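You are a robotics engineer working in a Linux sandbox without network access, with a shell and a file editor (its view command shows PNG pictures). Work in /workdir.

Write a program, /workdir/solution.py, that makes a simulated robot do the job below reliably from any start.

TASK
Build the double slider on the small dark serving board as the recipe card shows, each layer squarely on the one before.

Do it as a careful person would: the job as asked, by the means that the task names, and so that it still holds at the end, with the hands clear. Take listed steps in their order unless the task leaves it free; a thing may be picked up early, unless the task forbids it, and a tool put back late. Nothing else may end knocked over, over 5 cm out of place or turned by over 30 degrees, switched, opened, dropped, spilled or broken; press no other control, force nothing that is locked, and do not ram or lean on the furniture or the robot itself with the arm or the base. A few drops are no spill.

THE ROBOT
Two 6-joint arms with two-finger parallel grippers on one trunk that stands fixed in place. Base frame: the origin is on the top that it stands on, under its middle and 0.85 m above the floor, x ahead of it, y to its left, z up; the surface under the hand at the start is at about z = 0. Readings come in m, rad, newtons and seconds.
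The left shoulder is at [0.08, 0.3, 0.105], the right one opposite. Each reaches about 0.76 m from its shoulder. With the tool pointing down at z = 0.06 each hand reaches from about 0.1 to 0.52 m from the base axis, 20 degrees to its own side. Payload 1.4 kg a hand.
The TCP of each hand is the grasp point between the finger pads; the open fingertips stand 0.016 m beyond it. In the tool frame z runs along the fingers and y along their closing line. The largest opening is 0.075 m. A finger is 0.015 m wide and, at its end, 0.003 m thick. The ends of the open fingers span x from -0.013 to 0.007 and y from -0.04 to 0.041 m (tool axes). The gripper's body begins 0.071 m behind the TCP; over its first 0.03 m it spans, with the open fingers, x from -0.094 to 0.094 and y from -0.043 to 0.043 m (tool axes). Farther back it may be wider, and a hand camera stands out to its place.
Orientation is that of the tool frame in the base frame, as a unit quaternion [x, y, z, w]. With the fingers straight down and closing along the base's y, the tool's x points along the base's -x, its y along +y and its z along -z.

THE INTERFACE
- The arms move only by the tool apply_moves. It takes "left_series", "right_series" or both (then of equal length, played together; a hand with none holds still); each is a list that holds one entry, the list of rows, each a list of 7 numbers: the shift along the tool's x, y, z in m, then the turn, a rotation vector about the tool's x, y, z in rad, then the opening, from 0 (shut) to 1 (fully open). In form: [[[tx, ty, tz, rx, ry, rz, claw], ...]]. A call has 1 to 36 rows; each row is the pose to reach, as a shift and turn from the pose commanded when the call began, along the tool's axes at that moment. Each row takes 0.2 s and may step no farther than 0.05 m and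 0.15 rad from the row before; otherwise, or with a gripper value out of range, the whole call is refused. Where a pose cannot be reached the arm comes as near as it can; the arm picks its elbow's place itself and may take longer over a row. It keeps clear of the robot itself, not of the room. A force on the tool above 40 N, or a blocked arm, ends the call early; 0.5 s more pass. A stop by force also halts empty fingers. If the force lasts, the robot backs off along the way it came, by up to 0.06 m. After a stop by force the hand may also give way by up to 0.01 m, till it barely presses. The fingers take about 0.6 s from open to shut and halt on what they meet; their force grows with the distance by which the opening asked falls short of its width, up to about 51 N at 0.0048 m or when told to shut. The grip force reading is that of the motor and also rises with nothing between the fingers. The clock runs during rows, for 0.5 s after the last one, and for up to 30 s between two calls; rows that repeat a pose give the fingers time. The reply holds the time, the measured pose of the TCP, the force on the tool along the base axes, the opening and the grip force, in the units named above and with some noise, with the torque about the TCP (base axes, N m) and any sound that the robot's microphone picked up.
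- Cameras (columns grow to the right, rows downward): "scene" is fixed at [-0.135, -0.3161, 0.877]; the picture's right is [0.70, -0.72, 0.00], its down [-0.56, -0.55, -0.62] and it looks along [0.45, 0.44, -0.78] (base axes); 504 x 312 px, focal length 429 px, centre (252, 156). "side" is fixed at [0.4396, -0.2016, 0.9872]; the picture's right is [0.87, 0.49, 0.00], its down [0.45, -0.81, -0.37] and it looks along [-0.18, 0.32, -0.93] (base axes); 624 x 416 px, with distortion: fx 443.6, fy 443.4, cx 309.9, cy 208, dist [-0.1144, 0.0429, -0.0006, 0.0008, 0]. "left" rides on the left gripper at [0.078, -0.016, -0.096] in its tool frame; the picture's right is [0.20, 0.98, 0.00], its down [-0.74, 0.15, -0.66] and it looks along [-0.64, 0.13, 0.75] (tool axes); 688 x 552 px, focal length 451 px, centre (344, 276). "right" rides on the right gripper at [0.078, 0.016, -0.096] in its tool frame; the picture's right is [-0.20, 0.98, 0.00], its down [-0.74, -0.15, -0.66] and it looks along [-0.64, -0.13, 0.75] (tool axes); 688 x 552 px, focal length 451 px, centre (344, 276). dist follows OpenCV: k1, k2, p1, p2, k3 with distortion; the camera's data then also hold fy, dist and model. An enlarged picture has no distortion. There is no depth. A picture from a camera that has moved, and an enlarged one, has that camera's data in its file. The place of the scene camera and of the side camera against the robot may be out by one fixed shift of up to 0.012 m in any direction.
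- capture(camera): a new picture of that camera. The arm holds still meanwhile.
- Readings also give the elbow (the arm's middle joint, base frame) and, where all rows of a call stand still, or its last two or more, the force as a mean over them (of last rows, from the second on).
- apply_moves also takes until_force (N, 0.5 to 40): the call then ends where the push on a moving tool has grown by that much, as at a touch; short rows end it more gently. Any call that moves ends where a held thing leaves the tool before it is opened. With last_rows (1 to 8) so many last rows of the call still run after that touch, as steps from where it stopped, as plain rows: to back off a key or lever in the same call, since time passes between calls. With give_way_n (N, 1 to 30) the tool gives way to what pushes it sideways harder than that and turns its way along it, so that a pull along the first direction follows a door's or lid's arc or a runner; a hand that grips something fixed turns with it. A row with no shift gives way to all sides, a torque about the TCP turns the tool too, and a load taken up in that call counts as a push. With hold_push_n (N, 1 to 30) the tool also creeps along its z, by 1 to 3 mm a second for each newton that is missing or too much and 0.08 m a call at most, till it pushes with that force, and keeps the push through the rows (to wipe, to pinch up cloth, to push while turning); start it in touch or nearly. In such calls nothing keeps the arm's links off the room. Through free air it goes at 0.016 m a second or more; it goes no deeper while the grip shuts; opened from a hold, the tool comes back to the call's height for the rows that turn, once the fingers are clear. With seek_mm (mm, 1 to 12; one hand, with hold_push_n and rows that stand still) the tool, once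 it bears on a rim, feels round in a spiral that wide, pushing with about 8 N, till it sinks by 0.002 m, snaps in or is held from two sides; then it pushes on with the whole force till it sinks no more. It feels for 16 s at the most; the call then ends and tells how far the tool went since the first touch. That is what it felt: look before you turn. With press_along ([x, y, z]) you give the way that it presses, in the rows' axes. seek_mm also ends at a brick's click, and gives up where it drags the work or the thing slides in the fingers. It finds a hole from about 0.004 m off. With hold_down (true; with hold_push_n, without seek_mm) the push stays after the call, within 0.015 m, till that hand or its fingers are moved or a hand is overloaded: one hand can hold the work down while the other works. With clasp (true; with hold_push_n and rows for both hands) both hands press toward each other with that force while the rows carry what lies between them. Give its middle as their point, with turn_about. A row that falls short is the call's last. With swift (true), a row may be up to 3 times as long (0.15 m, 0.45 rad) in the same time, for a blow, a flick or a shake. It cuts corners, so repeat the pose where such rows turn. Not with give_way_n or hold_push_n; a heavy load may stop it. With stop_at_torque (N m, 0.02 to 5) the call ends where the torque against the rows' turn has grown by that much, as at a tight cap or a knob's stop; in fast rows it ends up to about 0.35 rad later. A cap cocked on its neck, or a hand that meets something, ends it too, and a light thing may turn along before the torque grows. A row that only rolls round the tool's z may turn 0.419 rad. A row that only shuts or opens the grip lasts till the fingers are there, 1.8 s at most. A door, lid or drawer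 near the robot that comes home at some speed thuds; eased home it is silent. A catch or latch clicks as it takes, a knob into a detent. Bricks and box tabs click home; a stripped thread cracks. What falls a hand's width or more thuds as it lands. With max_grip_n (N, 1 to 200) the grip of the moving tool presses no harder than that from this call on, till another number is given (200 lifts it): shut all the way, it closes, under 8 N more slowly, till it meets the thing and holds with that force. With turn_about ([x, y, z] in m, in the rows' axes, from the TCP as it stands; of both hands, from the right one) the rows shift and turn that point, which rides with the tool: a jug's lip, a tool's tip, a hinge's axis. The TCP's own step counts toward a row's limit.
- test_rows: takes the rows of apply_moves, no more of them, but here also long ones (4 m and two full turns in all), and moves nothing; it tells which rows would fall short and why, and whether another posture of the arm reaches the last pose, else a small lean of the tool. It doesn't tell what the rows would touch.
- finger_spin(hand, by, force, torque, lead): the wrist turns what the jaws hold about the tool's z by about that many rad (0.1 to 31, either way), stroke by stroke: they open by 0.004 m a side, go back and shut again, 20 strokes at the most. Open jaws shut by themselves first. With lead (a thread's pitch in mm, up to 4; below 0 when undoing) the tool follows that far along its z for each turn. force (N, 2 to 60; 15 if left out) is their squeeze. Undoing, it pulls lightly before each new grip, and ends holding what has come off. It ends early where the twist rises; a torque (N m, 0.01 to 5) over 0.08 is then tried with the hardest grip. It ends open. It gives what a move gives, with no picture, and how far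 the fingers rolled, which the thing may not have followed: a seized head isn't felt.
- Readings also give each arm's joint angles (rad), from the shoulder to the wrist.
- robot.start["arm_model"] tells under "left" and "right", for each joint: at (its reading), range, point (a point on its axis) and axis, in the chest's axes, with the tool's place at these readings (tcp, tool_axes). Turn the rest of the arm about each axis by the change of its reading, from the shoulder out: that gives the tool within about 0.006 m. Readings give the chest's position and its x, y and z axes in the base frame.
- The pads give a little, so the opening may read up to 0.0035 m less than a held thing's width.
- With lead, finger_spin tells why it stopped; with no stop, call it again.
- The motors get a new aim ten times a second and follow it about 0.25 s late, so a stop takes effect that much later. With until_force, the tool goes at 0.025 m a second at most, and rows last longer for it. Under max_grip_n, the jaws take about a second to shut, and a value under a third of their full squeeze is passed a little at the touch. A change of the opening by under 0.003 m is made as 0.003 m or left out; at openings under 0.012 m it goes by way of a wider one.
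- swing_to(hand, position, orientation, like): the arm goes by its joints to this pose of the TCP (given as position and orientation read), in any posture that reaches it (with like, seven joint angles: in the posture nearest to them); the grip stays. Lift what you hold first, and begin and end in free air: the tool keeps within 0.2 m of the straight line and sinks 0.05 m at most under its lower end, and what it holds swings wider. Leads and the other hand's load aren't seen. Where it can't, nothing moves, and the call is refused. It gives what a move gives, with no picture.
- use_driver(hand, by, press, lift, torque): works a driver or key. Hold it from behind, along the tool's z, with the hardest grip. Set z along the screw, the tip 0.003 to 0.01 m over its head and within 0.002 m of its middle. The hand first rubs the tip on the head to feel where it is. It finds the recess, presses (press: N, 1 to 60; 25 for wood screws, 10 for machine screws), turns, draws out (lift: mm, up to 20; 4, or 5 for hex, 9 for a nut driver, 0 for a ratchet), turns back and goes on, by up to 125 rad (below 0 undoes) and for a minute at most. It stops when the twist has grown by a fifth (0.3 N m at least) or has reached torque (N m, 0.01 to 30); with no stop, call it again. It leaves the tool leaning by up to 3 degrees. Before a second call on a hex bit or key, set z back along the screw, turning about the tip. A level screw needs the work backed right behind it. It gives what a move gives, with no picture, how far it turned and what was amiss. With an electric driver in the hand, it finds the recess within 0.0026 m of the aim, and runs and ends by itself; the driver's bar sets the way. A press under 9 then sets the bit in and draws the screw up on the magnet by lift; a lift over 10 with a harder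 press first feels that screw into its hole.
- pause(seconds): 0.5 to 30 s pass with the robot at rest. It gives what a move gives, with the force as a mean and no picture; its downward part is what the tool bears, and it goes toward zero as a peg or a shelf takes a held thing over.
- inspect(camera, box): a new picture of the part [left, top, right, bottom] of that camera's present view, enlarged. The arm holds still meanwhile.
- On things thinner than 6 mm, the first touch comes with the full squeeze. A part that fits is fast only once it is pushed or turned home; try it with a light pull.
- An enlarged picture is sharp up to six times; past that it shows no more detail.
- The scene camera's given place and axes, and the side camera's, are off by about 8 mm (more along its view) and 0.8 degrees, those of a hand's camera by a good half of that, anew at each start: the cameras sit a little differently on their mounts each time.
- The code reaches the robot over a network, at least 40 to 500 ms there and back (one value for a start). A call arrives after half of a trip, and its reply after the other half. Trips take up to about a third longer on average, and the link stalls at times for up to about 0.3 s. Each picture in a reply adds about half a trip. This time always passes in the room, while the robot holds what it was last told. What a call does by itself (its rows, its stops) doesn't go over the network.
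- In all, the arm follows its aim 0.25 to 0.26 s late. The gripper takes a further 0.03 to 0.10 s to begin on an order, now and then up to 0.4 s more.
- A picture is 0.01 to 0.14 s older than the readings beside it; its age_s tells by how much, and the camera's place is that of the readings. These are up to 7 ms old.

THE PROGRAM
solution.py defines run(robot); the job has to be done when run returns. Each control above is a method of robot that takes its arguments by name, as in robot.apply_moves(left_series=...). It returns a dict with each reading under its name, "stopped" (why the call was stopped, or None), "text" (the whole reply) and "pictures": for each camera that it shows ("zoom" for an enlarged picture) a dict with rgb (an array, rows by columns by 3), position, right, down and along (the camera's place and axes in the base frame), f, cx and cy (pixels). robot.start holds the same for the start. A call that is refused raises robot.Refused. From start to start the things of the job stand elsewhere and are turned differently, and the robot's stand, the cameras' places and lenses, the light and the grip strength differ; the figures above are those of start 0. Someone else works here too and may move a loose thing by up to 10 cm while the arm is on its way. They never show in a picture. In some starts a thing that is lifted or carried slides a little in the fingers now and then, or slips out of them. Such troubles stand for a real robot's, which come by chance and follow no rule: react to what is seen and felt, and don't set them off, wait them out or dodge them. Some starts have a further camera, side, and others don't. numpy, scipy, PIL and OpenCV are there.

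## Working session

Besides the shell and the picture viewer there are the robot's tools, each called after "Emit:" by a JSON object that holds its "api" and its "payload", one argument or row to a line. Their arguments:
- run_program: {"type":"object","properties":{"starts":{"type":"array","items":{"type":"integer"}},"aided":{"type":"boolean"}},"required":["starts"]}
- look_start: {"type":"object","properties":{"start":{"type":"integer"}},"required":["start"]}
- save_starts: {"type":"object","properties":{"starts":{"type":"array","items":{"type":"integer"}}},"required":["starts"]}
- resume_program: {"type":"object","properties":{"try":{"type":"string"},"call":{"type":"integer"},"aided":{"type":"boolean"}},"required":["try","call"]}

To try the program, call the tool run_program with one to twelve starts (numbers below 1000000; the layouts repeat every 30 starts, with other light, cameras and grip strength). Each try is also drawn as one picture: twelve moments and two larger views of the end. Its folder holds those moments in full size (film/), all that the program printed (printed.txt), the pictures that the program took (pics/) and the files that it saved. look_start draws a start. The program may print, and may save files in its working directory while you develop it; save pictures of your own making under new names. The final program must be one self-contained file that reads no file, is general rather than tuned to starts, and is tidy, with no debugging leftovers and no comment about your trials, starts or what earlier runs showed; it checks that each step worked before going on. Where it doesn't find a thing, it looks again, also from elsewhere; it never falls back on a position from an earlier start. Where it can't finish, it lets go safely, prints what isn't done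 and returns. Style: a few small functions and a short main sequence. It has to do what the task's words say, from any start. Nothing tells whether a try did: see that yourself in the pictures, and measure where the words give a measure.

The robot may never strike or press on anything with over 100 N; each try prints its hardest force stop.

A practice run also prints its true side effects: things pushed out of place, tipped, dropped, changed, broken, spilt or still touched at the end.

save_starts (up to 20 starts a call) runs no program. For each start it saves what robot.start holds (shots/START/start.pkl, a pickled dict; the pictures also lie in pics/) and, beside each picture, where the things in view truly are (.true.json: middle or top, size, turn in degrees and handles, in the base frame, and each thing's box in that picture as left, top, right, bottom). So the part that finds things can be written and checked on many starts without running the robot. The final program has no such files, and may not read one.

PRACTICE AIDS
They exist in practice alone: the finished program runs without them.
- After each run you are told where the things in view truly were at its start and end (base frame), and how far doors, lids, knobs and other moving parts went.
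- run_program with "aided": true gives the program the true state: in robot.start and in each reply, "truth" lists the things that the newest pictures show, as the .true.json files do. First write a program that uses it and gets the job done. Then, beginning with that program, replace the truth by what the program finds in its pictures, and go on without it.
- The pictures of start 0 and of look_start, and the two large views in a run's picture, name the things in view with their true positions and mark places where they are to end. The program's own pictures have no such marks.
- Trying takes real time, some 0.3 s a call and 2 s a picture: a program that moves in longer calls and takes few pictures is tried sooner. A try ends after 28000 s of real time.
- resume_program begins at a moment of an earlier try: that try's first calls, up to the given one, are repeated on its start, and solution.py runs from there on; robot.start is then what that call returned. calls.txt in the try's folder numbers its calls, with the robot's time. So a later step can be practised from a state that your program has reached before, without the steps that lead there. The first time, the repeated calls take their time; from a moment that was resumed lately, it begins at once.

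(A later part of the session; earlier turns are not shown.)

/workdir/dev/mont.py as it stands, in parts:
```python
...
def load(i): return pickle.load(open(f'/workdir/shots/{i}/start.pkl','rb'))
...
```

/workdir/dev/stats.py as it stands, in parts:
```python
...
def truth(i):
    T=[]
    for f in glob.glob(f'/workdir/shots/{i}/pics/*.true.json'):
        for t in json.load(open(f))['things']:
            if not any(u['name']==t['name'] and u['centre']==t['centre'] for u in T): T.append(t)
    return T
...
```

```bash
cd /workdir/dev; cat sil.py; cat fing.py; cat u.py; cat ds.py; cat col.py; cat mont.py; cat stats.py; cat show.py
```

```text
from fing import *
from kin import Kin,J
FS,FE=pickle.load(open('fing.pkl','rb'))
def rings(spec,n=48):
    a=(np.arange(n)+.5)*2*np.pi/n; c,s=np.cos(a),np.sin(a)
    return np.vstack([np.c_[np.sign(c)*(hx-r)+r*c,np.sign(s)*(hy-r)+r*s,np.full(n,z)] for z,hx,hy,r in spec])
def disc(*zr): return rings([(z,r,r,r) for z,r in zr])
SH={'tray':rings([(0.0,.080,.090,.008),(.0105,.085,.095,.012),(.012,.084,.094,.011)]),
 'board':rings([(.0,.063,.063,.003),(.002,.065,.065,.004),(.018,.065,.065,.004),(.02,.063,.063,.003)]),
 'heel':disc((0,.025),(.005,.0285),(.016,.0285)),'crown':disc((0,.027),(.006,.0285),(.014,.026),(.021,.018),(.026,.006)),
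 'patty':disc((0,.026),(.003,.028),(.009,.028),(.012,.026)),'tomato':disc((0,.0267),(.008,.0267)),
 'cheddar':rings([(0,.0265,.0265,.001),(.002,.0265,.0265,.001)]),'lettuce':rings([(0,.029,.029,.024),(.0015,.029,.029,.024)])}
Z0=dict(tray=0,board=0,heel=.004,crown=.004,patty=.004,tomato=.0125,cheddar=.012,lettuce=.012)
def kindof(n):
    for k in SH:
        if k in n: return k
def truthings(T):
    out=[]
    for t in T:
        k=kindof(t['name'])
        if not k: continue
        yaw=np.radians(t.get('yaw',0))
        if 'own_corners' in t: c=np.array(t['own_corners']); d=c[1]-c[0]+c[2]-c[3]; yaw=np.arctan2(d[1],d[0])
        out.append([k,np.array([*t['centre'][:2],Z0[k],yaw])])
    return out
def place(X,p):
    c,s=np.cos(p[3]),np.sin(p[3]); return X@np.array([[c,s,0],[-s,c,0],[0,0,1]])+p[:3]
def px(C,X):
    x=(X-C[0])@C[1]; return x[...,:2]/x[...,2:]*451+[343.5,275.5]
def outline(C,X,p,gap=7):
    W=place(X,p)
    if ((W-C[0])@C[1][:,2]).min()<.02: return None
    U=px(C,W); i=cv2.convexHull(U.astype(np.float32),returnPoints=False)[:,0]; i=np.r_[i,i[0]]
    s=np.r_[0,np.cumsum(np.linalg.norm(np.diff(U[i],axis=0),axis=1))]; t=np.linspace(0,s[-1],int(np.clip(s[-1]/gap,24,160)),endpoint=False)
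    Y=np.stack([np.interp(t,s,X[i,k]) for k in range(3)],1); V=px(C,place(Y,p)); d=np.roll(V,-1,0)-np.roll(V,1,0); n=d[:,::-1]*[1,-1]/np.linalg.norm(d,axis=1)[:,None]
    return Y,V,n,U[i]
def ramp(x,a,b): return np.clip((x-a)/(b-a),0,1)
def member(k,P):
    L=np.log(P+8); a=L[...,0]-L[...,1]; b=L[...,1]-L[...,2]
    if k=='tray': return L.mean(-1)*.9-np.hypot(a,b)
    if k=='lettuce': return ramp(b-a,.1,.7)
    if k=='tomato': return ramp(a,.1,.7)
    if k in('patty','board'): return ramp(a,.05,.28)
    if k=='heel': return ramp(b,.08,.35)
    return ramp(b,.1,.55)
def edges(g,k,V,n,L):
    t=np.arange(-L-4,L+4.1); P=samp(g,V[:,None]+n[:,None]*t[:,None]); m=member(k,P)
    step=np.clip((m[:,:-8]+m[:,1:-7]-m[:,7:-1]-m[:,8:])/2,0,1)
    gr=np.linalg.norm(P[:,2:]-P[:,:-2],axis=-1); sc=step*np.sqrt(gr[:,3:-3]); j=sc.argmax(1); i=np.arange(len(j))
    a,b,c=gr[i,j+2],gr[i,j+3],gr[i,j+4]; d=t[j+4]+np.clip(.5*(a-c)/np.minimum(a-2*b+c,-1e-6),-1,1)
    return step[i,j]>.3,d
def fmask(h,e,w):
    m=np.zeros((552,688),np.uint8); P=np.vstack([poly(FS),[[.012,0,-.065],[.012,.04,-.06],[-.05,0,-.06]]])+[0,w/2,0]
    for s in(1,-1): cv2.fillConvexPoly(m,cv2.convexHull(pr(h,e,P*[1,s,1]).astype(np.int32)),1)
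    m[455:]=1; m[:2]=1; m[:,:2]=1; m[:,-2:]=1
    return cv2.dilate(m,np.ones((11,11),np.uint8))
def camof(h,e,p,R): return p+R@(NOM[h][:3]+e[:3]),R@Rot.from_rotvec(e[3:]).as_matrix()@Rot.from_rotvec(NOM[h][3:]).as_matrix()
def toolof(x,d=np.zeros(6)):
    h=x['h']; return np.array(x['rep'][h+'_position'])+d[:3],Rot.from_rotvec(d[3:]).as_matrix()@Rot.from_quat(x['rep'][h+'_orientation']).as_matrix()
def measure(x,C,TH,L):
    out=[]; O=[outline(C,SH[k],p) for k,p in TH]; m=x['mask'].copy()
    for grp in(0,1):
        for i,((k,p),o) in enumerate(zip(TH,O)):
            if o is None or (k in('tray','board'))!=grp or np.linalg.norm(p[:3]-C[0])>.36: continue
            Y,V,n,_=o; ok=samp(1-m,V[None])[0]*(V[:,0]>0)*(V[:,0]<687)*(V[:,1]>0)>0
            if ok.sum()<8: continue
            f,d=edges(x['im'],k,V[ok],n[ok],L)
            if f.sum()>5: out.append((i,Y[ok][f],(V[ok]+n[ok]*d[:,None])[f],n[ok][f]))
        for (k,p),o in zip(TH,O):
            if o is not None and k not in('tray','board'): cv2.fillConvexPoly(m,o[3].astype(np.int32),1); cv2.polylines(m,[o[3].astype(np.int32)],True,1,8)
    return out
from ds import *
from scipy.ndimage import map_coordinates
from scipy.optimize import least_squares
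np.set_printoptions(precision=4,suppress=True,linewidth=200)
NOM={'left':np.array([0.0783,-0.0164,-0.0967,-0.5999,-0.4882,1.3035]),'right':np.array([0.0782,0.0162,-0.0961,-0.515,-0.6331,1.6895])}
def poly(s):
    return np.array([[s[0],0,-.035],[s[1],0,-.01],[s[2],0,.016],[s[3],0,.016],[s[3],s[4],.016],[s[5],s[6],-.004],[s[7],s[8],-.02],[s[9],s[10],-.04]])
S0=np.array([-.045,-.0275,-.008,.005,.003,.005,.0056,.007,.009,.009,.016])
NS=[8,12,6,2,12,8,8]
def pts(s,w):
    P=poly(s); A=[];T=[]
    for a,b,n in zip(P,P[1:],NS):
        for t in (np.arange(n)+.5)/n: A.append(a+(b-a)*t); T.append(b-a)
    A=np.array(A)+[0,w/2,0]; T=np.array(T); m=np.array([1,-1,1])
    return np.vstack([A,A*m]),np.vstack([T,T*m])
def pr(h,e,X):
    R=Rot.from_rotvec(e[3:]).as_matrix()@Rot.from_rotvec(NOM[h][3:]).as_matrix(); x=(X-NOM[h][:3]-e[:3])@R
    return x[...,:2]/x[...,2:]*451+[343.5,275.5]
def nrm(h,e,X,T):
    d=pr(h,e,X+T*.01)-pr(h,e,X); d/=np.linalg.norm(d,axis=1)[:,None]; return d[:,::-1]*[1,-1]
def prep(x):
    im=np.sqrt(x['pic']['rgb'].astype(np.float32)+4); x['g']=cv2.GaussianBlur(im,(0,0),1.0); x['g2']=cv2.GaussianBlur(im,(0,0),2.0)
def samp(im,U): return cv2.remap(im,U[...,0].astype(np.float32),U[...,1].astype(np.float32),cv2.INTER_LINEAR,borderMode=cv2.BORDER_REPLICATE)
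def coarse(G,s):
    h=G[0]['h']; g=np.arange(-.013,.0131,.001); D=np.stack(np.meshgrid(g,g,g,indexing='ij'),-1).reshape(-1,3); sc=0
    for x in G[:5]:
        X,T=pts(s,x['w']); X,T=X[::2],T[::2]; n=nrm(h,np.zeros(6),X,T); U=pr(h,np.zeros(6),X[None]-D[:,None])
        sc=sc+np.minimum(np.abs(samp(x['g2'],U+2*n)-samp(x['g2'],U-2*n)).mean(-1),.7).mean(1)
    return np.r_[D[np.argmax(sc)],0,0,0]
def meas(x,e,s,L):
    X,T=pts(s,x['w']); U=pr(x['h'],e,X); n=nrm(x['h'],e,X,T); t=np.arange(-L-1,L+1.1,.5)
    P=samp(x['g'],U[:,None]+n[:,None]*t[:,None]); g=np.abs(P[:,2:]-P[:,:-2]).mean(-1); t=t[1:-1]
    k=np.clip(g.argmax(1),1,len(t)-2); i=np.arange(len(k)); a,b,c=g[i,k-1],g[i,k],g[i,k+1]
    ok=(b>.3)&(b>=a)&(b>=c); d=t[k]+.25*(a-c)/np.minimum(a-2*b+c,-1e-6)
    return ok,U+n*d[:,None],n
if __name__=='__main__':
    groups=[]
    for d in sorted(glob.glob('../runs/005*')):
        P=[x for x in handpics(d.split('/')[-1]) if x['w']>.045]
        for h in('left','right'): groups.append([x for x in P if x['h']==h])
    for i in range(20):
        st=load(i)
        if i not in(0,1,2,7,9,12,15,19):
            for h in('left','right'): groups.append([dict(h=h,pic=st['pictures'][h],w=st[h+'_grip_width'])])
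    for G in groups:
        for x in G: prep(x)
    s=S0.copy(); E=np.array([coarse(G,s) for G in groups])
    for L in (7,5,3,3):
        Ms=[[meas(x,e,s,L) for x in G] for G,e in zip(groups,E)]
        def res(G,M,e,s): return np.concatenate([((pr(x['h'],e,pts(s,x['w'])[0])-U)*n).sum(1)[ok] for x,(ok,U,n) in zip(G,M)]+[e/np.array([.003]*3+[.005]*3)*2])
        # gauss-newton with Schur-free dense solve
        for it in range(3):
            N=11+6*len(E); H=np.zeros((N,N)); b=np.zeros(N)
            for i,(G,M) in enumerate(zip(groups,Ms)):
                r=res(G,M,E[i],s); Jm=np.array([(res(G,M,E[i]+d[11:],s+d[:11])-r)/1e-6 for d in np.eye(17)*1e-6]).T
                w=1/(1+(r/.7)**2); w[-6:]=1; ix=np.r_[:11,11+6*i:17+6*i]; H[np.ix_(ix,ix)]+=Jm.T@(Jm*w[:,None]); b[ix]+=Jm.T@(w*r)
            d=-np.linalg.solve(H+np.eye(N)*1e3,b); s+=d[:11]; E+=d[11:].reshape(-1,6)
        print(L,s,np.median(np.concatenate([np.abs(res(G,M,e,s)) for G,M,e in zip(groups,Ms,E)])))
    print(poly(s))
    for G,M,e in list(zip(groups,Ms,E))[:22]: r=res(G,M,e,s)[:-6]; print(G[0]['h'],len(r),'%.2f'%np.mean(abs(r)<1),(e[:3]*1e3).round(1),np.degrees(e[3:]).round(2))
    print(E.mean(0),E.std(0), E[0::2].mean(0),E[1::2].mean(0))
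    pickle.dump((s,{(G[0].get('run'),G[0]['h']):e for G,e in zip(groups,E)}),open('fing.pkl','wb'))
import cv2,numpy as np,glob,pickle
def montage(ims,out,cols=3,size=None):
    ims=[cv2.imread(i) if isinstance(i,str) else i for i in ims]
    size=size or (ims[0].shape[1],ims[0].shape[0])
    ims=[cv2.resize(i,size,interpolation=cv2.INTER_AREA) for i in ims]
    while len(ims)%cols: ims.append(ims[0]*0)
    cv2.imwrite(out,np.vstack([np.hstack(ims[i:i+cols]) for i in range(0,len(ims),cols)]))
def cam(p):
    R=np.array([p['right'],p['down'],p['along']]).T
    return np.array(p['position'],float),R
def proj(p,X,pose=None):
    c,R=pose or cam(p); x=(np.asarray(X,float)-c)@R
    return np.stack([p['f']*x[...,0]/x[...,2]+p['cx'],p['f']*x[...,1]/x[...,2]+p['cy']],-1)
def bgr(p): return np.ascontiguousarray(p['rgb'][:,:,::-1]).astype(np.uint8)
def loadlog(d): return pickle.load(open(f'/workdir/runs/{d}/log.pkl','rb'))
def boxpts(t,z):
    a=np.radians(t['yaw']); R=np.array([[np.cos(a),-np.sin(a)],[np.sin(a),np.cos(a)]])
    return np.array([[*(np.array(t['centre'][:2])+R@(np.array(t['size'][:2])/2*s)),z] for s in [(1,1),(1,-1),(-1,-1),(-1,1)]])
from u import *; from mont import load
from scipy.spatial.transform import Rotation as Rot
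def handpics(run):
    L=loadlog(run); out=[]; last=L[0][2]
    for n,k,r in L:
        if 'left_position' in r: last=r
        if n in('start','capture'):
            for h in('left','right'):
                if h in r['pictures']: out.append(dict(h=h,pic=r['pictures'][h],rep=last,w=last[h+'_grip_width'],truth=r.get('truth'),run=run))
    return out
from sil import *; import json
np.set_printoptions(precision=2,suppress=True,linewidth=200)
R=pickle.load(open('ba.pkl','rb')); D={}
def feat(P):
    L=np.log(P+8.); a=L[...,0]-L[...,1]; b=L[...,1]-L[...,2]; return np.stack([np.degrees(np.arctan2(b,a)),np.hypot(a,b),a,b,P.mean(-1)],-1)
rng=np.random.default_rng(0)
for P,TH in R.values():
    for x in P:
        C=camof(x['h'],x['e'],*toolof(x,x['d'])); m=fmask(x['h'],x['e'],x['w']); im=cv2.GaussianBlur(x['pic']['rgb'].astype(np.float32),(0,0),1.5)
        for k,p in TH:
            if np.linalg.norm(p[:3]-C[0])>.33: continue
            h=SH[k][:,2].max(); r=.055 if k=='board' else .017; X=np.c_[rng.uniform(-r,r,(60,2)),np.full(60,h*(.8 if k=='crown' else 1))]
            if k=='tray': X[:,0]*=.2; X[:,1]*=4; X[:,2]=.004
            U=px(C,place(X,p)); ok=(samp(1-m,U[None])[0]>0)&(U[:,0]>0)&(U[:,0]<687)&(U[:,1]>0)
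            if ok.sum()>25: D.setdefault(('hand',k),[]).append(np.median(feat(samp(im,U[ok][None])[0]),0))
for i in range(20):
    s=load(i)
    for c in('scene','side'):
        im=s['pictures'][c]['rgb'].astype(np.float32)
        for t in json.load(open(f'../shots/{i}/pics/000_{c}.true.json'))['things']:
            k=kindof(t['name'])
            if k and k!='tray':
                l,tp,r,b=t['box']; u,v=(l+r)//2,(tp+b)//2; d=max(2,(r-l)//6); f=np.median(feat(im[max(0,v-d):v+d,max(0,u-d):u+d]).reshape(-1,5),0)
                if f[1]>.08: D.setdefault(('fixed',k),[]).append(f)
for k in sorted(D,key=lambda k:k[::-1]):
    A=np.array(D[k]); print(k,len(A),*[n+str(np.percentile(A[:,j],[0,5,50,95,100]).round(2 if 0<j<4 else 0).tolist()) for j,n in((0,'hue'),(1,'sat'),(2,'a'),(4,'lum'))])
import pickle,sys,numpy as np,cv2
def load(i): return pickle.load(open(f'/workdir/shots/{i}/start.pkl','rb'))
if __name__=='__main__':
    cam=sys.argv[1]; ids=[int(a) for a in sys.argv[3:]]
    ims=[]
    for i in ids:
        s=load(i)
        if cam not in s['pictures']: print(i,'no',cam); continue
        im=np.ascontiguousarray(s['pictures'][cam]['rgb'][:,:,::-1]).astype(np.uint8)
        print(i,im.shape, {k:v for k,v in s['pictures'][cam].items() if k!='rgb'})
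        im=cv2.resize(im,(600,400))
        cv2.putText(im,str(i),(5,25),0,0.8,(0,255,255),2)
        ims.append(im)
    while len(ims)%3: ims.append(ims[0]*0)
    cv2.imwrite(sys.argv[2],np.vstack([np.hstack(ims[i:i+3]) for i in range(0,len(ims),3)]))
import json,glob,pickle,numpy as np
def truth(i):
    T=[]
    for f in glob.glob(f'/workdir/shots/{i}/pics/*.true.json'):
        for t in json.load(open(f))['things']:
            if not any(u['name']==t['name'] and u['centre']==t['centre'] for u in T): T.append(t)
    return T
if __name__=='__main__':
  for i in range(20):
    T=truth(i); s=pickle.load(open(f'shots/{i}/start.pkl','rb'))
    d={t['name']:t for t in T}
    print(i,len(T),list(s['pictures']),*[f"{n.split()[0]} {d[n]['centre'][:2]} {d[n]['yaw']}" for n in ['serving board','garnish tray','bun tray','recipe card']], s['left_position'],s['right_position'])
  for i in range(0,20,2):
    T=truth(i)
    for t in sorted(T,key=lambda t:t['name']):
        if 'corners' in t:
            c=np.array(t['corners']); print(i,t['name'],t['centre'],t['top_z'],np.round(np.linalg.norm(c[0]-c[2]),4),np.round(np.linalg.norm(c[1]-c[3]),4), end=' | ')
    print([t['size'] for t in T if 'size' in t])
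import sys
from u import *
d=sys.argv[1]; d=sorted(glob.glob(f'/workdir/runs/{d}*'))[-1]
f=[x for x in sorted(glob.glob(d+'/pics/*.png')) if '/000_' not in x]
sl=slice(*[int(a) if a else None for a in sys.argv[2].split(':')]) if len(sys.argv)>2 else slice(None)
f=f[sl]; cols=int(sys.argv[3]) if len(sys.argv)>3 else 3; W=int(sys.argv[4]) if len(sys.argv)>4 else 1500
ims=[]
for x in f:
    im=cv2.resize(cv2.imread(x),(688,552)); im=(255*(im/255.)**.7).astype(np.uint8); cv2.putText(im,x.split('/')[-1][:-4],(5,540),0,1,(0,255,255),2); ims.append(im)
w=W//cols; montage(ims,'/workdir/dev/m.png',cols,(w,int(w*.8)))
```

```bash
cd /workdir/dev; sed -i "s/if k and k!='tray':/if k and k!='tray' and 'box' in t:/" col.py; python3 col.py; cat ba.py; cat em.py; python3 show.py 005_start0 0:12 4 1600
```

```text
('fixed', 'board') 38 hue[19.0, 24.0, 32.0, 38.0, 45.0] sat[0.1, 0.21, 0.33, 0.46, 0.51] a[0.08, 0.17, 0.28, 0.37, 0.4] lum[31.0, 50.0, 102.0, 138.0, 147.0]
('hand', 'board') 44 hue[33.0, 34.0, 37.0, 40.0, 42.0] sat[0.35, 0.37, 0.41, 0.49, 0.52] a[0.28, 0.3, 0.33, 0.39, 0.4] lum[20.0, 22.0, 49.0, 117.0, 123.0]
('fixed', 'cheddar') 80 hue[58.0, 63.0, 70.0, 76.0, 76.0] sat[0.56, 0.65, 1.04, 1.5, 1.61] a[0.24, 0.3, 0.36, 0.4, 0.44] lum[65.0, 103.0, 132.0, 150.0, 190.0]
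('hand', 'cheddar') 83 hue[60.0, 65.0, 71.0, 76.0, 81.0] sat[0.56, 0.71, 1.14, 1.51, 1.68] a[0.13, 0.27, 0.36, 0.41, 0.44] lum[45.0, 70.0, 124.0, 168.0, 191.0]
('fixed', 'crown') 39 hue[45.0, 56.0, 62.0, 71.0, 80.0] sat[0.36, 0.41, 0.58, 0.71, 0.73] a[0.06, 0.16, 0.28, 0.34, 0.37] lum[61.0, 63.0, 178.0, 198.0, 220.0]
('hand', 'crown') 33 hue[57.0, 60.0, 63.0, 68.0, 79.0] sat[0.53, 0.63, 0.74, 0.82, 0.83] a[0.09, 0.24, 0.33, 0.37, 0.39] lum[47.0, 53.0, 73.0, 178.0, 208.0]
('fixed', 'heel') 40 hue[72.0, 73.0, 80.0, 90.0, 96.0] sat[0.2, 0.23, 0.36, 0.43, 0.44] a[-0.02, 0.0, 0.06, 0.12, 0.14] lum[146.0, 181.0, 208.0, 235.0, 239.0]
('hand', 'heel') 39 hue[72.0, 74.0, 79.0, 92.0, 94.0] sat[0.12, 0.13, 0.4, 0.43, 0.45] a[-0.01, -0.01, 0.07, 0.12, 0.14] lum[88.0, 103.0, 207.0, 243.0, 245.0]
('fixed', 'lettuce') 37 hue[109.0, 109.0, 112.0, 114.0, 116.0] sat[0.52, 0.59, 0.75, 0.8, 0.83] a[-0.31, -0.31, -0.28, -0.2, -0.2] lum[82.0, 86.0, 109.0, 139.0, 149.0]
('hand', 'lettuce') 36 hue[108.0, 109.0, 113.0, 118.0, 118.0] sat[0.58, 0.71, 0.75, 0.8, 0.82] a[-0.35, -0.34, -0.28, -0.25, -0.24] lum[35.0, 38.0, 64.0, 129.0, 142.0]
('fixed', 'patty') 77 hue[13.0, 19.0, 28.0, 35.0, 38.0] sat[0.11, 0.16, 0.34, 0.48, 0.5] a[0.11, 0.15, 0.31, 0.39, 0.41] lum[29.0, 32.0, 65.0, 146.0, 162.0]
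('hand', 'patty') 66 hue[14.0, 24.0, 29.0, 35.0, 36.0] sat[0.17, 0.26, 0.37, 0.45, 0.47] a[0.17, 0.22, 0.32, 0.38, 0.4] lum[26.0, 30.0, 55.0, 94.0, 112.0]
('fixed', 'tomato') 40 hue[9.0, 14.0, 22.0, 28.0, 29.0] sat[0.46, 0.82, 1.15, 1.25, 1.26] a[0.46, 0.8, 1.07, 1.12, 1.15] lum[64.0, 70.0, 83.0, 103.0, 147.0]
('hand', 'tomato') 30 hue[12.0, 16.0, 23.0, 31.0, 31.0] sat[0.32, 1.0, 1.17, 1.31, 1.31] a[0.28, 0.97, 1.09, 1.18, 1.19] lum[36.0, 41.0, 64.0, 107.0, 162.0]
('hand', 'tray') 86 hue[-154.0, -147.0, 73.0, 142.0, 164.0] sat[0.0, 0.01, 0.03, 0.07, 0.67] a[-0.05, -0.03, -0.0, 0.04, 0.23] lum[55.0, 81.0, 123.0, 197.0, 254.0]
from sil import *
np.set_printoptions(precision=1,suppress=True,linewidth=200)
def solve(run):
    P=[x for x in handpics(run)][2:]; TH=truthings(loadlog(run)[0][2]['truth']); T0=np.array([p for k,p in TH])
    if '15' in run: P=P[:5]+P[8:13]
    prev={'left':np.zeros(6),'right':np.zeros(6)}
    for x in P:
        x['e']=FE[run,x['h']]; x['mask']=fmask(x['h'],x['e'],x['w']); x['im']=cv2.GaussianBlur(x['pic']['rgb'].astype(np.float32),(0,0),.8); x['d']=prev[x['h']].copy()
        for L in(45,30,20,12,8,5):
            M=measure(x,camof(x['h'],x['e'],*toolof(x,x['d'])),TH,L)
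            f=lambda d:np.concatenate([((px(camof(x['h'],x['e'],*toolof(x,d)),place(Y,TH[i][1]))-U)*n).sum(1) for i,Y,U,n in M]+[d/([.006]*3+[.05]*3)*2])
            x['d']=least_squares(f,x['d'],loss='cauchy',f_scale=L/5,x_scale=[.001]*3+[.01]*3).x
        prev[x['h']]=x['d']
    T=T0.copy(); nt=len(T)*3; ix3=[0,1,3]
    for L in(6,4,4):
        for k in range(len(T)): TH[k][1]=T[k]
        for x in P: x['M']=measure(x,camof(x['h'],x['e'],*toolof(x,x['d'])),TH,L)
        for it in range(3):
            N=nt+6*len(P); H=np.zeros((N,N)); b=np.zeros(N); pw=np.tile([1/.0004,1/.0004,1/.01],len(T))**2*4
            H[:nt,:nt]+=np.diag(pw); b[:nt]+=pw*(T-T0)[:,ix3].ravel()
            for j,x in enumerate(P):
                s=nt+6*j; pw=(2/np.array([.006]*3+[.05]*3))**2; H[s:s+6,s:s+6]+=np.diag(pw); b[s:s+6]+=pw*x['d']
                Cs=[camof(x['h'],x['e'],*toolof(x,x['d']+d)) for d in np.vstack([np.zeros(6),np.eye(6)*1e-6])]; x['r']=[]
                for i,Y,U,n in x['M']:
                    f=lambda C,p:((px(C,place(Y,p))-U)*n).sum(1); r=f(Cs[0],T[i]); x['r'].append((TH[i][0],r,Y))
                    Jm=(np.array([f(Cs[0],T[i]+np.eye(4)[k]*1e-6) for k in ix3]+[f(C,T[i]) for C in Cs[1:]])-r).T/1e-6
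                    w=1/(1+(r/1.)**2)*(.1 if TH[i][0] in('patty','lettuce') else 1); ix=np.r_[3*i:3*i+3,s:s+6]; H[np.ix_(ix,ix)]+=Jm.T@(Jm*w[:,None]); b[ix]+=Jm.T@(w*r)
            d=-np.linalg.solve(H,b); T[:,ix3]+=d[:nt].reshape(-1,3)
            for j,x in enumerate(P): x['d']=x['d']+d[nt+6*j:nt+6*j+6]; x['H']=H[nt+6*j:nt+6*j+6,nt+6*j:nt+6*j+6]
    for k in range(len(T)): TH[k][1]=T[k]
    return P,TH
def draw(x,TH):
    im=bgr(x['pic']); im=(255*(im/255.)**.7).astype(np.uint8); C=camof(x['h'],x['e'],*toolof(x,x['d']))
    for k,p in TH:
        o=outline(C,SH[k],p)
        if o: cv2.polylines(im,[(o[3]*16).astype(np.int32)],True,(255,255,0),1,cv2.LINE_AA,4)
    for i,Y,U,n in x['M']:
        for u in U: cv2.circle(im,tuple(np.round(u).astype(int)),1,(255,0,255),-1)
    return im
if __name__=='__main__':
    R={}
    for d in sorted(glob.glob('../runs/005*')):
        run=d.split('/')[-1]; P,TH=solve(run); R[run]=([{k:v for k,v in x.items() if k not in('im','mask')} for x in P],TH)
    pickle.dump(R,open('ba.pkl','wb'))
    for k in SH:
        r=np.concatenate([r for P,_ in R.values() for x in P for kk,r,Y in x['r'] if kk==k]); print(k,len(r),np.percentile(r,[10,25,50,75,90]))
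    P,TH=R['005_start0']
    for x in P: print(x['h'],x['d'][:3]*1e3,np.degrees(x['d'][3:]),sum(len(r) for _,r,_ in x['r']),'%.2f'%np.median(np.abs(np.concatenate([r for _,r,_ in x['r']]))))
    montage([draw(R[a][0][b],R[a][1]) for a,b in(('005_start0',9),('005_start7',1),('005_start12',1),('005_start1',6),('005_start12',9),('005_start9',1))],'m.png',3,(620,497))
from sil import *
R=pickle.load(open('ba.pkl','rb')); np.set_printoptions(precision=2,suppress=True,linewidth=200)
G=[]
for run,(P,TH) in R.items():
    for h in('left','right'):
        K=Kin(loadlog(run)[0][2],h); X=[x for x in P if x['h']==h]; pq=None
        for x in X:
            x['q']=K.ik(*toolof(x),np.array(x['rep'][h+'_joint angles'])[J]); x['s']=np.zeros(6) if pq is None else np.sign(x['q']-pq); pq=x['q']
        G.append((run,h,K,X))
def model(K,x,o,names):
    q=x['q'].copy(); t=np.zeros(3); tt=np.zeros(3); rb=np.zeros(3); rt=np.zeros(3); i=0
    for n in names:
        k=SZ[n]; v=o[i:i+k]; i+=k
        if n=='off': q=q+v
        if n=='gain': q=q+v*(x['q']-K.q0)
        if n=='lash': q=q+v*x['s']
        if n=='base': t=v
        if n=='brot': rb=v
        if n=='tool': tt=v
        if n=='trot': rt=v
    p,Rr,_=K.fk(q); B=Rot.from_rotvec(rb).as_matrix()
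    return B@(p+Rr@tt-K.pt[0])+K.pt[0]+t,B@Rr@Rot.from_rotvec(rt).as_matrix()
SZ=dict(off=6,gain=6,lash=6,base=3,brot=3,tool=3,trot=3)
for names in (['off'],['off','base'],['off','tool'],['off','gain'],['off','base','tool'],['off','base','brot'],['off','base','lash'],['off','base','gain'],['off','base','tool','trot'],['off','base','tool','lash']):
    rs=[];os=[]
    for run,h,K,X in G:
        def f(o,raw=False):
            out=[]
            for x in X:
                p,Rr=model(K,x,o,names); p1,R1=toolof(x,x['d']); e=np.r_[p-p1,Rot.from_matrix(Rr@R1.T).as_rotvec()]
                if 'W' not in x: x['W']=np.linalg.cholesky(np.linalg.inv(np.linalg.inv(x['H'])*4+np.diag([.0002]*3+[.001]*3)**2)).T
                out.append(e*([1e3]*3+[57.3]*3) if raw else x['W']@e)
            return np.ravel(out) if raw else np.r_[np.ravel(out),o*10]
        n=sum(SZ[k] for k in names); o=least_squares(f,np.zeros(n),max_nfev=6); rs.append(f(o.x,True).reshape(-1,6)); os.append(o.x)
    r=np.vstack(rs); print(names,'rms',np.sqrt((r**2).mean(0)),'med',np.median(abs(r),0))
    if names in(['off','base'],['off','base','tool'],['off','base','lash']): print('    mean',np.mean(os,0)*1e3,'\n    std',np.std(os,0)*1e3)
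```

View /workdir/dev/m.png

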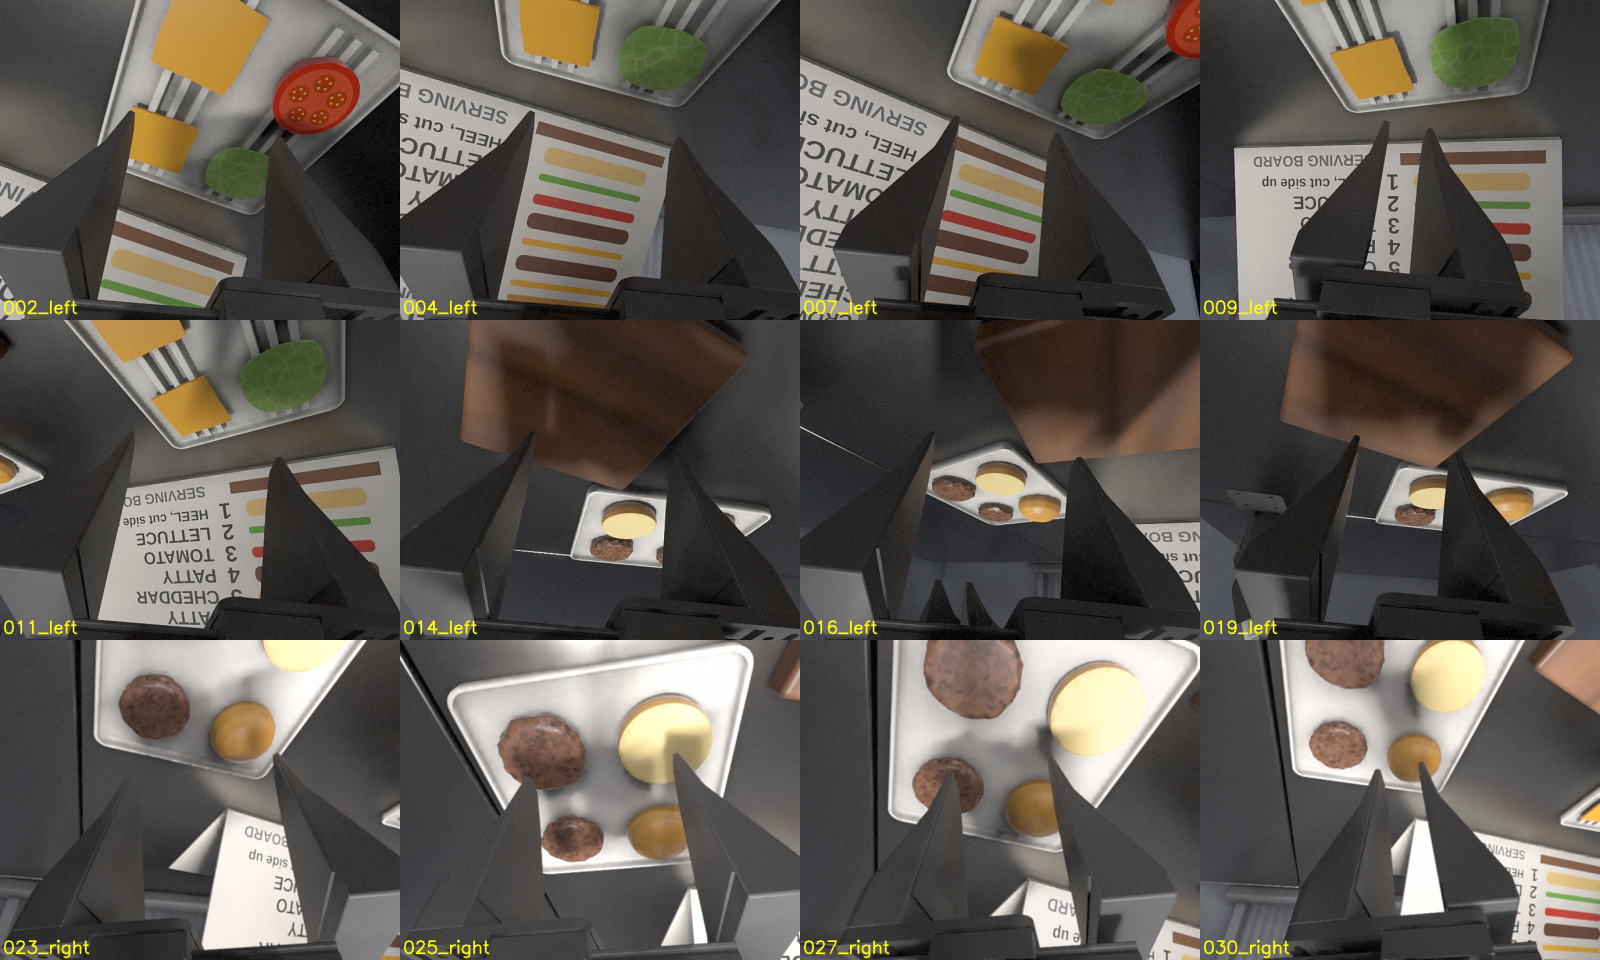

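```bash
cd /workdir; df -h . | tail -1; python3 - <<'E'
import sys; sys.path.insert(0,'dev')
from stats import truth; from mont import load
import numpy as np
np.set_printoptions(precision=3,suppress=True,linewidth=200)
s=load(0); print(np.array(s['arm_model']['left']['range']), s['arm_model']['left']['point'], s['arm_model']['left']['axis'])
for i in range(20):
    T=truth(i); out=[]
    for tn in('garnish tray','bun tray'):
        tr=[t for t in T if t['name']==tn][0]; a=np.radians(tr['yaw']); R=np.array([[np.cos(a),np.sin(a)],[-np.sin(a),np.cos(a)]])
        out.append('%s %d %s'%(tn[:3],tr['yaw'],tr['size'][:2]) if i==0 else '%s %d'%(tn[:3],tr['yaw']))
        for t in T:
            d=R@(np.array(t['centre'][:2])-tr['centre'][:2])
            if 0.01<np.linalg.norm(d)<.09:
                y=''
                if 'cheddar' in t['name']:
                    c=np.array(t.get('own_corners',t.get('corners'))); e=c[1]-c[0]; y='/%d'%((np.degrees(np.arctan2(e[1],e[0]))-tr['yaw']+45)%90-45)
                out.append('%s(%d,%d)%s'%(t['name'].replace('bun ','')[:3],*np.round(d*1000),y))
    print(i,*out)
print([ (t['name'],list(t)) for t in truth(0)])
E
```

```text
/dev/vda        252G  2.0G   80G   3% /
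[[-2.583  3.019]
 [-1.536  2.059]
 [ 0.     0.   ]
 [ 0.035  3.054]
 [-1.536  1.536]
 [ 0.035  3.107]
 [-2.059  2.059]] [[0.06, 0.3, -0.0409], [0.08, 0.2998, 0.0], [0.08, 0.2998, 0.0], [0.1899, 0.2985, 0.2401], [0.4416, 0.2958, 0.2559], [0.4802, 0.2954, 0.1814], [0.4403, 0.2953, 0.1466]] [[0.0, 0.0, -1.0], [0.011, 0.9999, 0.0], [0.0, 0.0, 0.0], [0.011, 0.9999, 0.0], [0.011, 0.9999, 0.0], [0.9999, -0.011, -0.0121], [0.0122, 0.0134, 0.9998]]
0 gar -94 [0.17, 0.19] let(-40,44) tom(-40,-46) che(40,-45)/0 che(40,45)/5 bun -90 [0.17, 0.19] sli(-39,-45) sli(41,-44) sli(37,47) sli(-39,45)
1 gar -63 let(-40,45) tom(-40,-45) che(40,-45)/0 che(40,45)/3 bun -96 sli(-39,-45) sli(41,-44) sli(37,47) sli(-39,45)
2 gar -48 let(-40,45) tom(-40,-45) che(41,-45)/0 che(40,46)/5 bun -42 sli(-39,-46) sli(41,-44) sli(37,47) sli(-39,45)
3 gar -87 let(-40,45) tom(-40,-45) che(40,-45)/0 che(39,45)/3 bun -88 sli(-40,-45) sli(41,-44) sli(38,48) sli(-38,45)
4 gar -94 let(-40,45) tom(-41,-45) che(39,-45)/0 che(40,45)/2 bun -92 sli(-38,-45) sli(42,-44) sli(37,47) sli(-39,45)
5 gar -98 let(-40,45) tom(-40,-45) che(40,-45)/0 che(40,45)/3 bun -84 sli(-39,-45) sli(42,-44) sli(37,47) sli(-38,45)
6 gar -90 let(-41,44) tom(-40,-46) che(40,-45)/1 che(39,45)/4 bun -84 sli(-39,-45) sli(42,-45) sli(37,47) sli(-38,45)
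7 gar -88 let(-39,44) tom(-40,-45) che(40,-45)/0 che(41,45)/3 bun -92 sli(-39,-45) sli(42,-44) sli(36,48) sli(-40,46)
8 gar -87 let(-40,45) tom(-40,-45) che(40,-45)/0 che(39,45)/3 bun -93 sli(-40,-45) sli(40,-45) sli(38,47) sli(-38,45)
9 gar -97 let(-40,45) tom(-41,-44) che(40,-44)/0 che(40,45)/3 bun -88 sli(-39,-46) sli(41,-44) sli(37,47) sli(-38,44)
10 gar -92 let(-40,45) tom(-39,-45) che(41,-45)/0 che(40,45)/5 bun -91 sli(-39,-45) sli(41,-44) sli(37,48) sli(-39,46)
11 gar -71 let(-41,45) tom(-40,-45) che(41,-45)/0 che(40,45)/4 bun -93 sli(-40,-45) sli(40,-44) sli(37,47) sli(-39,45)
12 gar -90 let(-40,45) tom(-41,-45) che(39,-45)/0 che(40,45)/4 bun -88 sli(-40,-46) sli(42,-43) sli(37,48) sli(-39,45)
13 gar -38 let(-40,45) tom(-40,-45) che(40,-45)/0 che(40,45)/4 bun -44 sli(-38,-45) sli(42,-44) sli(38,47) sli(-38,45)
14 gar -47 let(-40,45) tom(-40,-45) che(40,-45)/0 che(40,46)/4 bun -42 sli(-39,-45) sli(41,-44) sli(36,48) sli(-39,46)
15 gar -107 let(-40,45) tom(-40,-45) che(40,-45)/0 che(41,45)/3 bun -91 sli(-38,-45) sli(42,-43) sli(37,48) sli(-39,45)
16 gar -96 let(-39,45) tom(-39,-45) che(40,-45)/0 che(41,44)/3 bun -90 sli(-39,-45) sli(41,-45) sli(38,47) sli(-38,45)
17 gar -91 let(-40,44) tom(-40,-46) che(40,-45)/0 che(40,45)/4 bun -85 sli(-39,-46) sli(41,-45) sli(37,47) sli(-39,45)
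18 gar -100 let(-40,45) tom(-41,-45) che(39,-45)/0 che(40,45)/3 bun -89 sli(-40,-44) sli(40,-44) sli(38,47) sli(-38,46)
19 gar -110 let(-40,45) tom(-40,-45) che(40,-45)/0 che(40,44)/4 bun -89 sli(-40,-45) sli(41,-45) sli(37,47) sli(-39,46)
[('slider heel', ['name', 'centre', 'corners', 'top_z', 'box']), ('lettuce leaf', ['name', 'centre', 'corners', 'top_z', 'own_corners', 'lies_open', 'box']), ('tomato slice', ['name', 'centre', 'corners', 'top_z', 'box']), ('slider patty', ['name', 'centre', 'corners', 'top_z', 'box']), ('slider patty', ['name', 'centre', 'corners', 'top_z', 'box']), ('cheddar slice', ['name', 'centre', 'corners', 'top_z', 'own_corners', 'lies_open', 'box']), ('cheddar slice', ['name', 'centre', 'corners', 'top_z', 'own_corners', 'lies_open', 'box']), ('slider crown', ['name', 'centre', 'corners', 'top_z', 'box']), ('serving board', ['name', 'centre', 'size', 'yaw', 'tilt', 'foot_top_z', 'box']), ('garnish tray', ['name', 'centre', 'size', 'yaw', 'tilt', 'foot_top_z', 'box']), ('bun tray', ['name', 'centre', 'size', 'yaw', 'tilt', 'foot_top_z', 'box']), ('recipe card', ['name', 'centre', 'size', 'yaw', 'tilt', 'foot_top_z', 'box'])]
```

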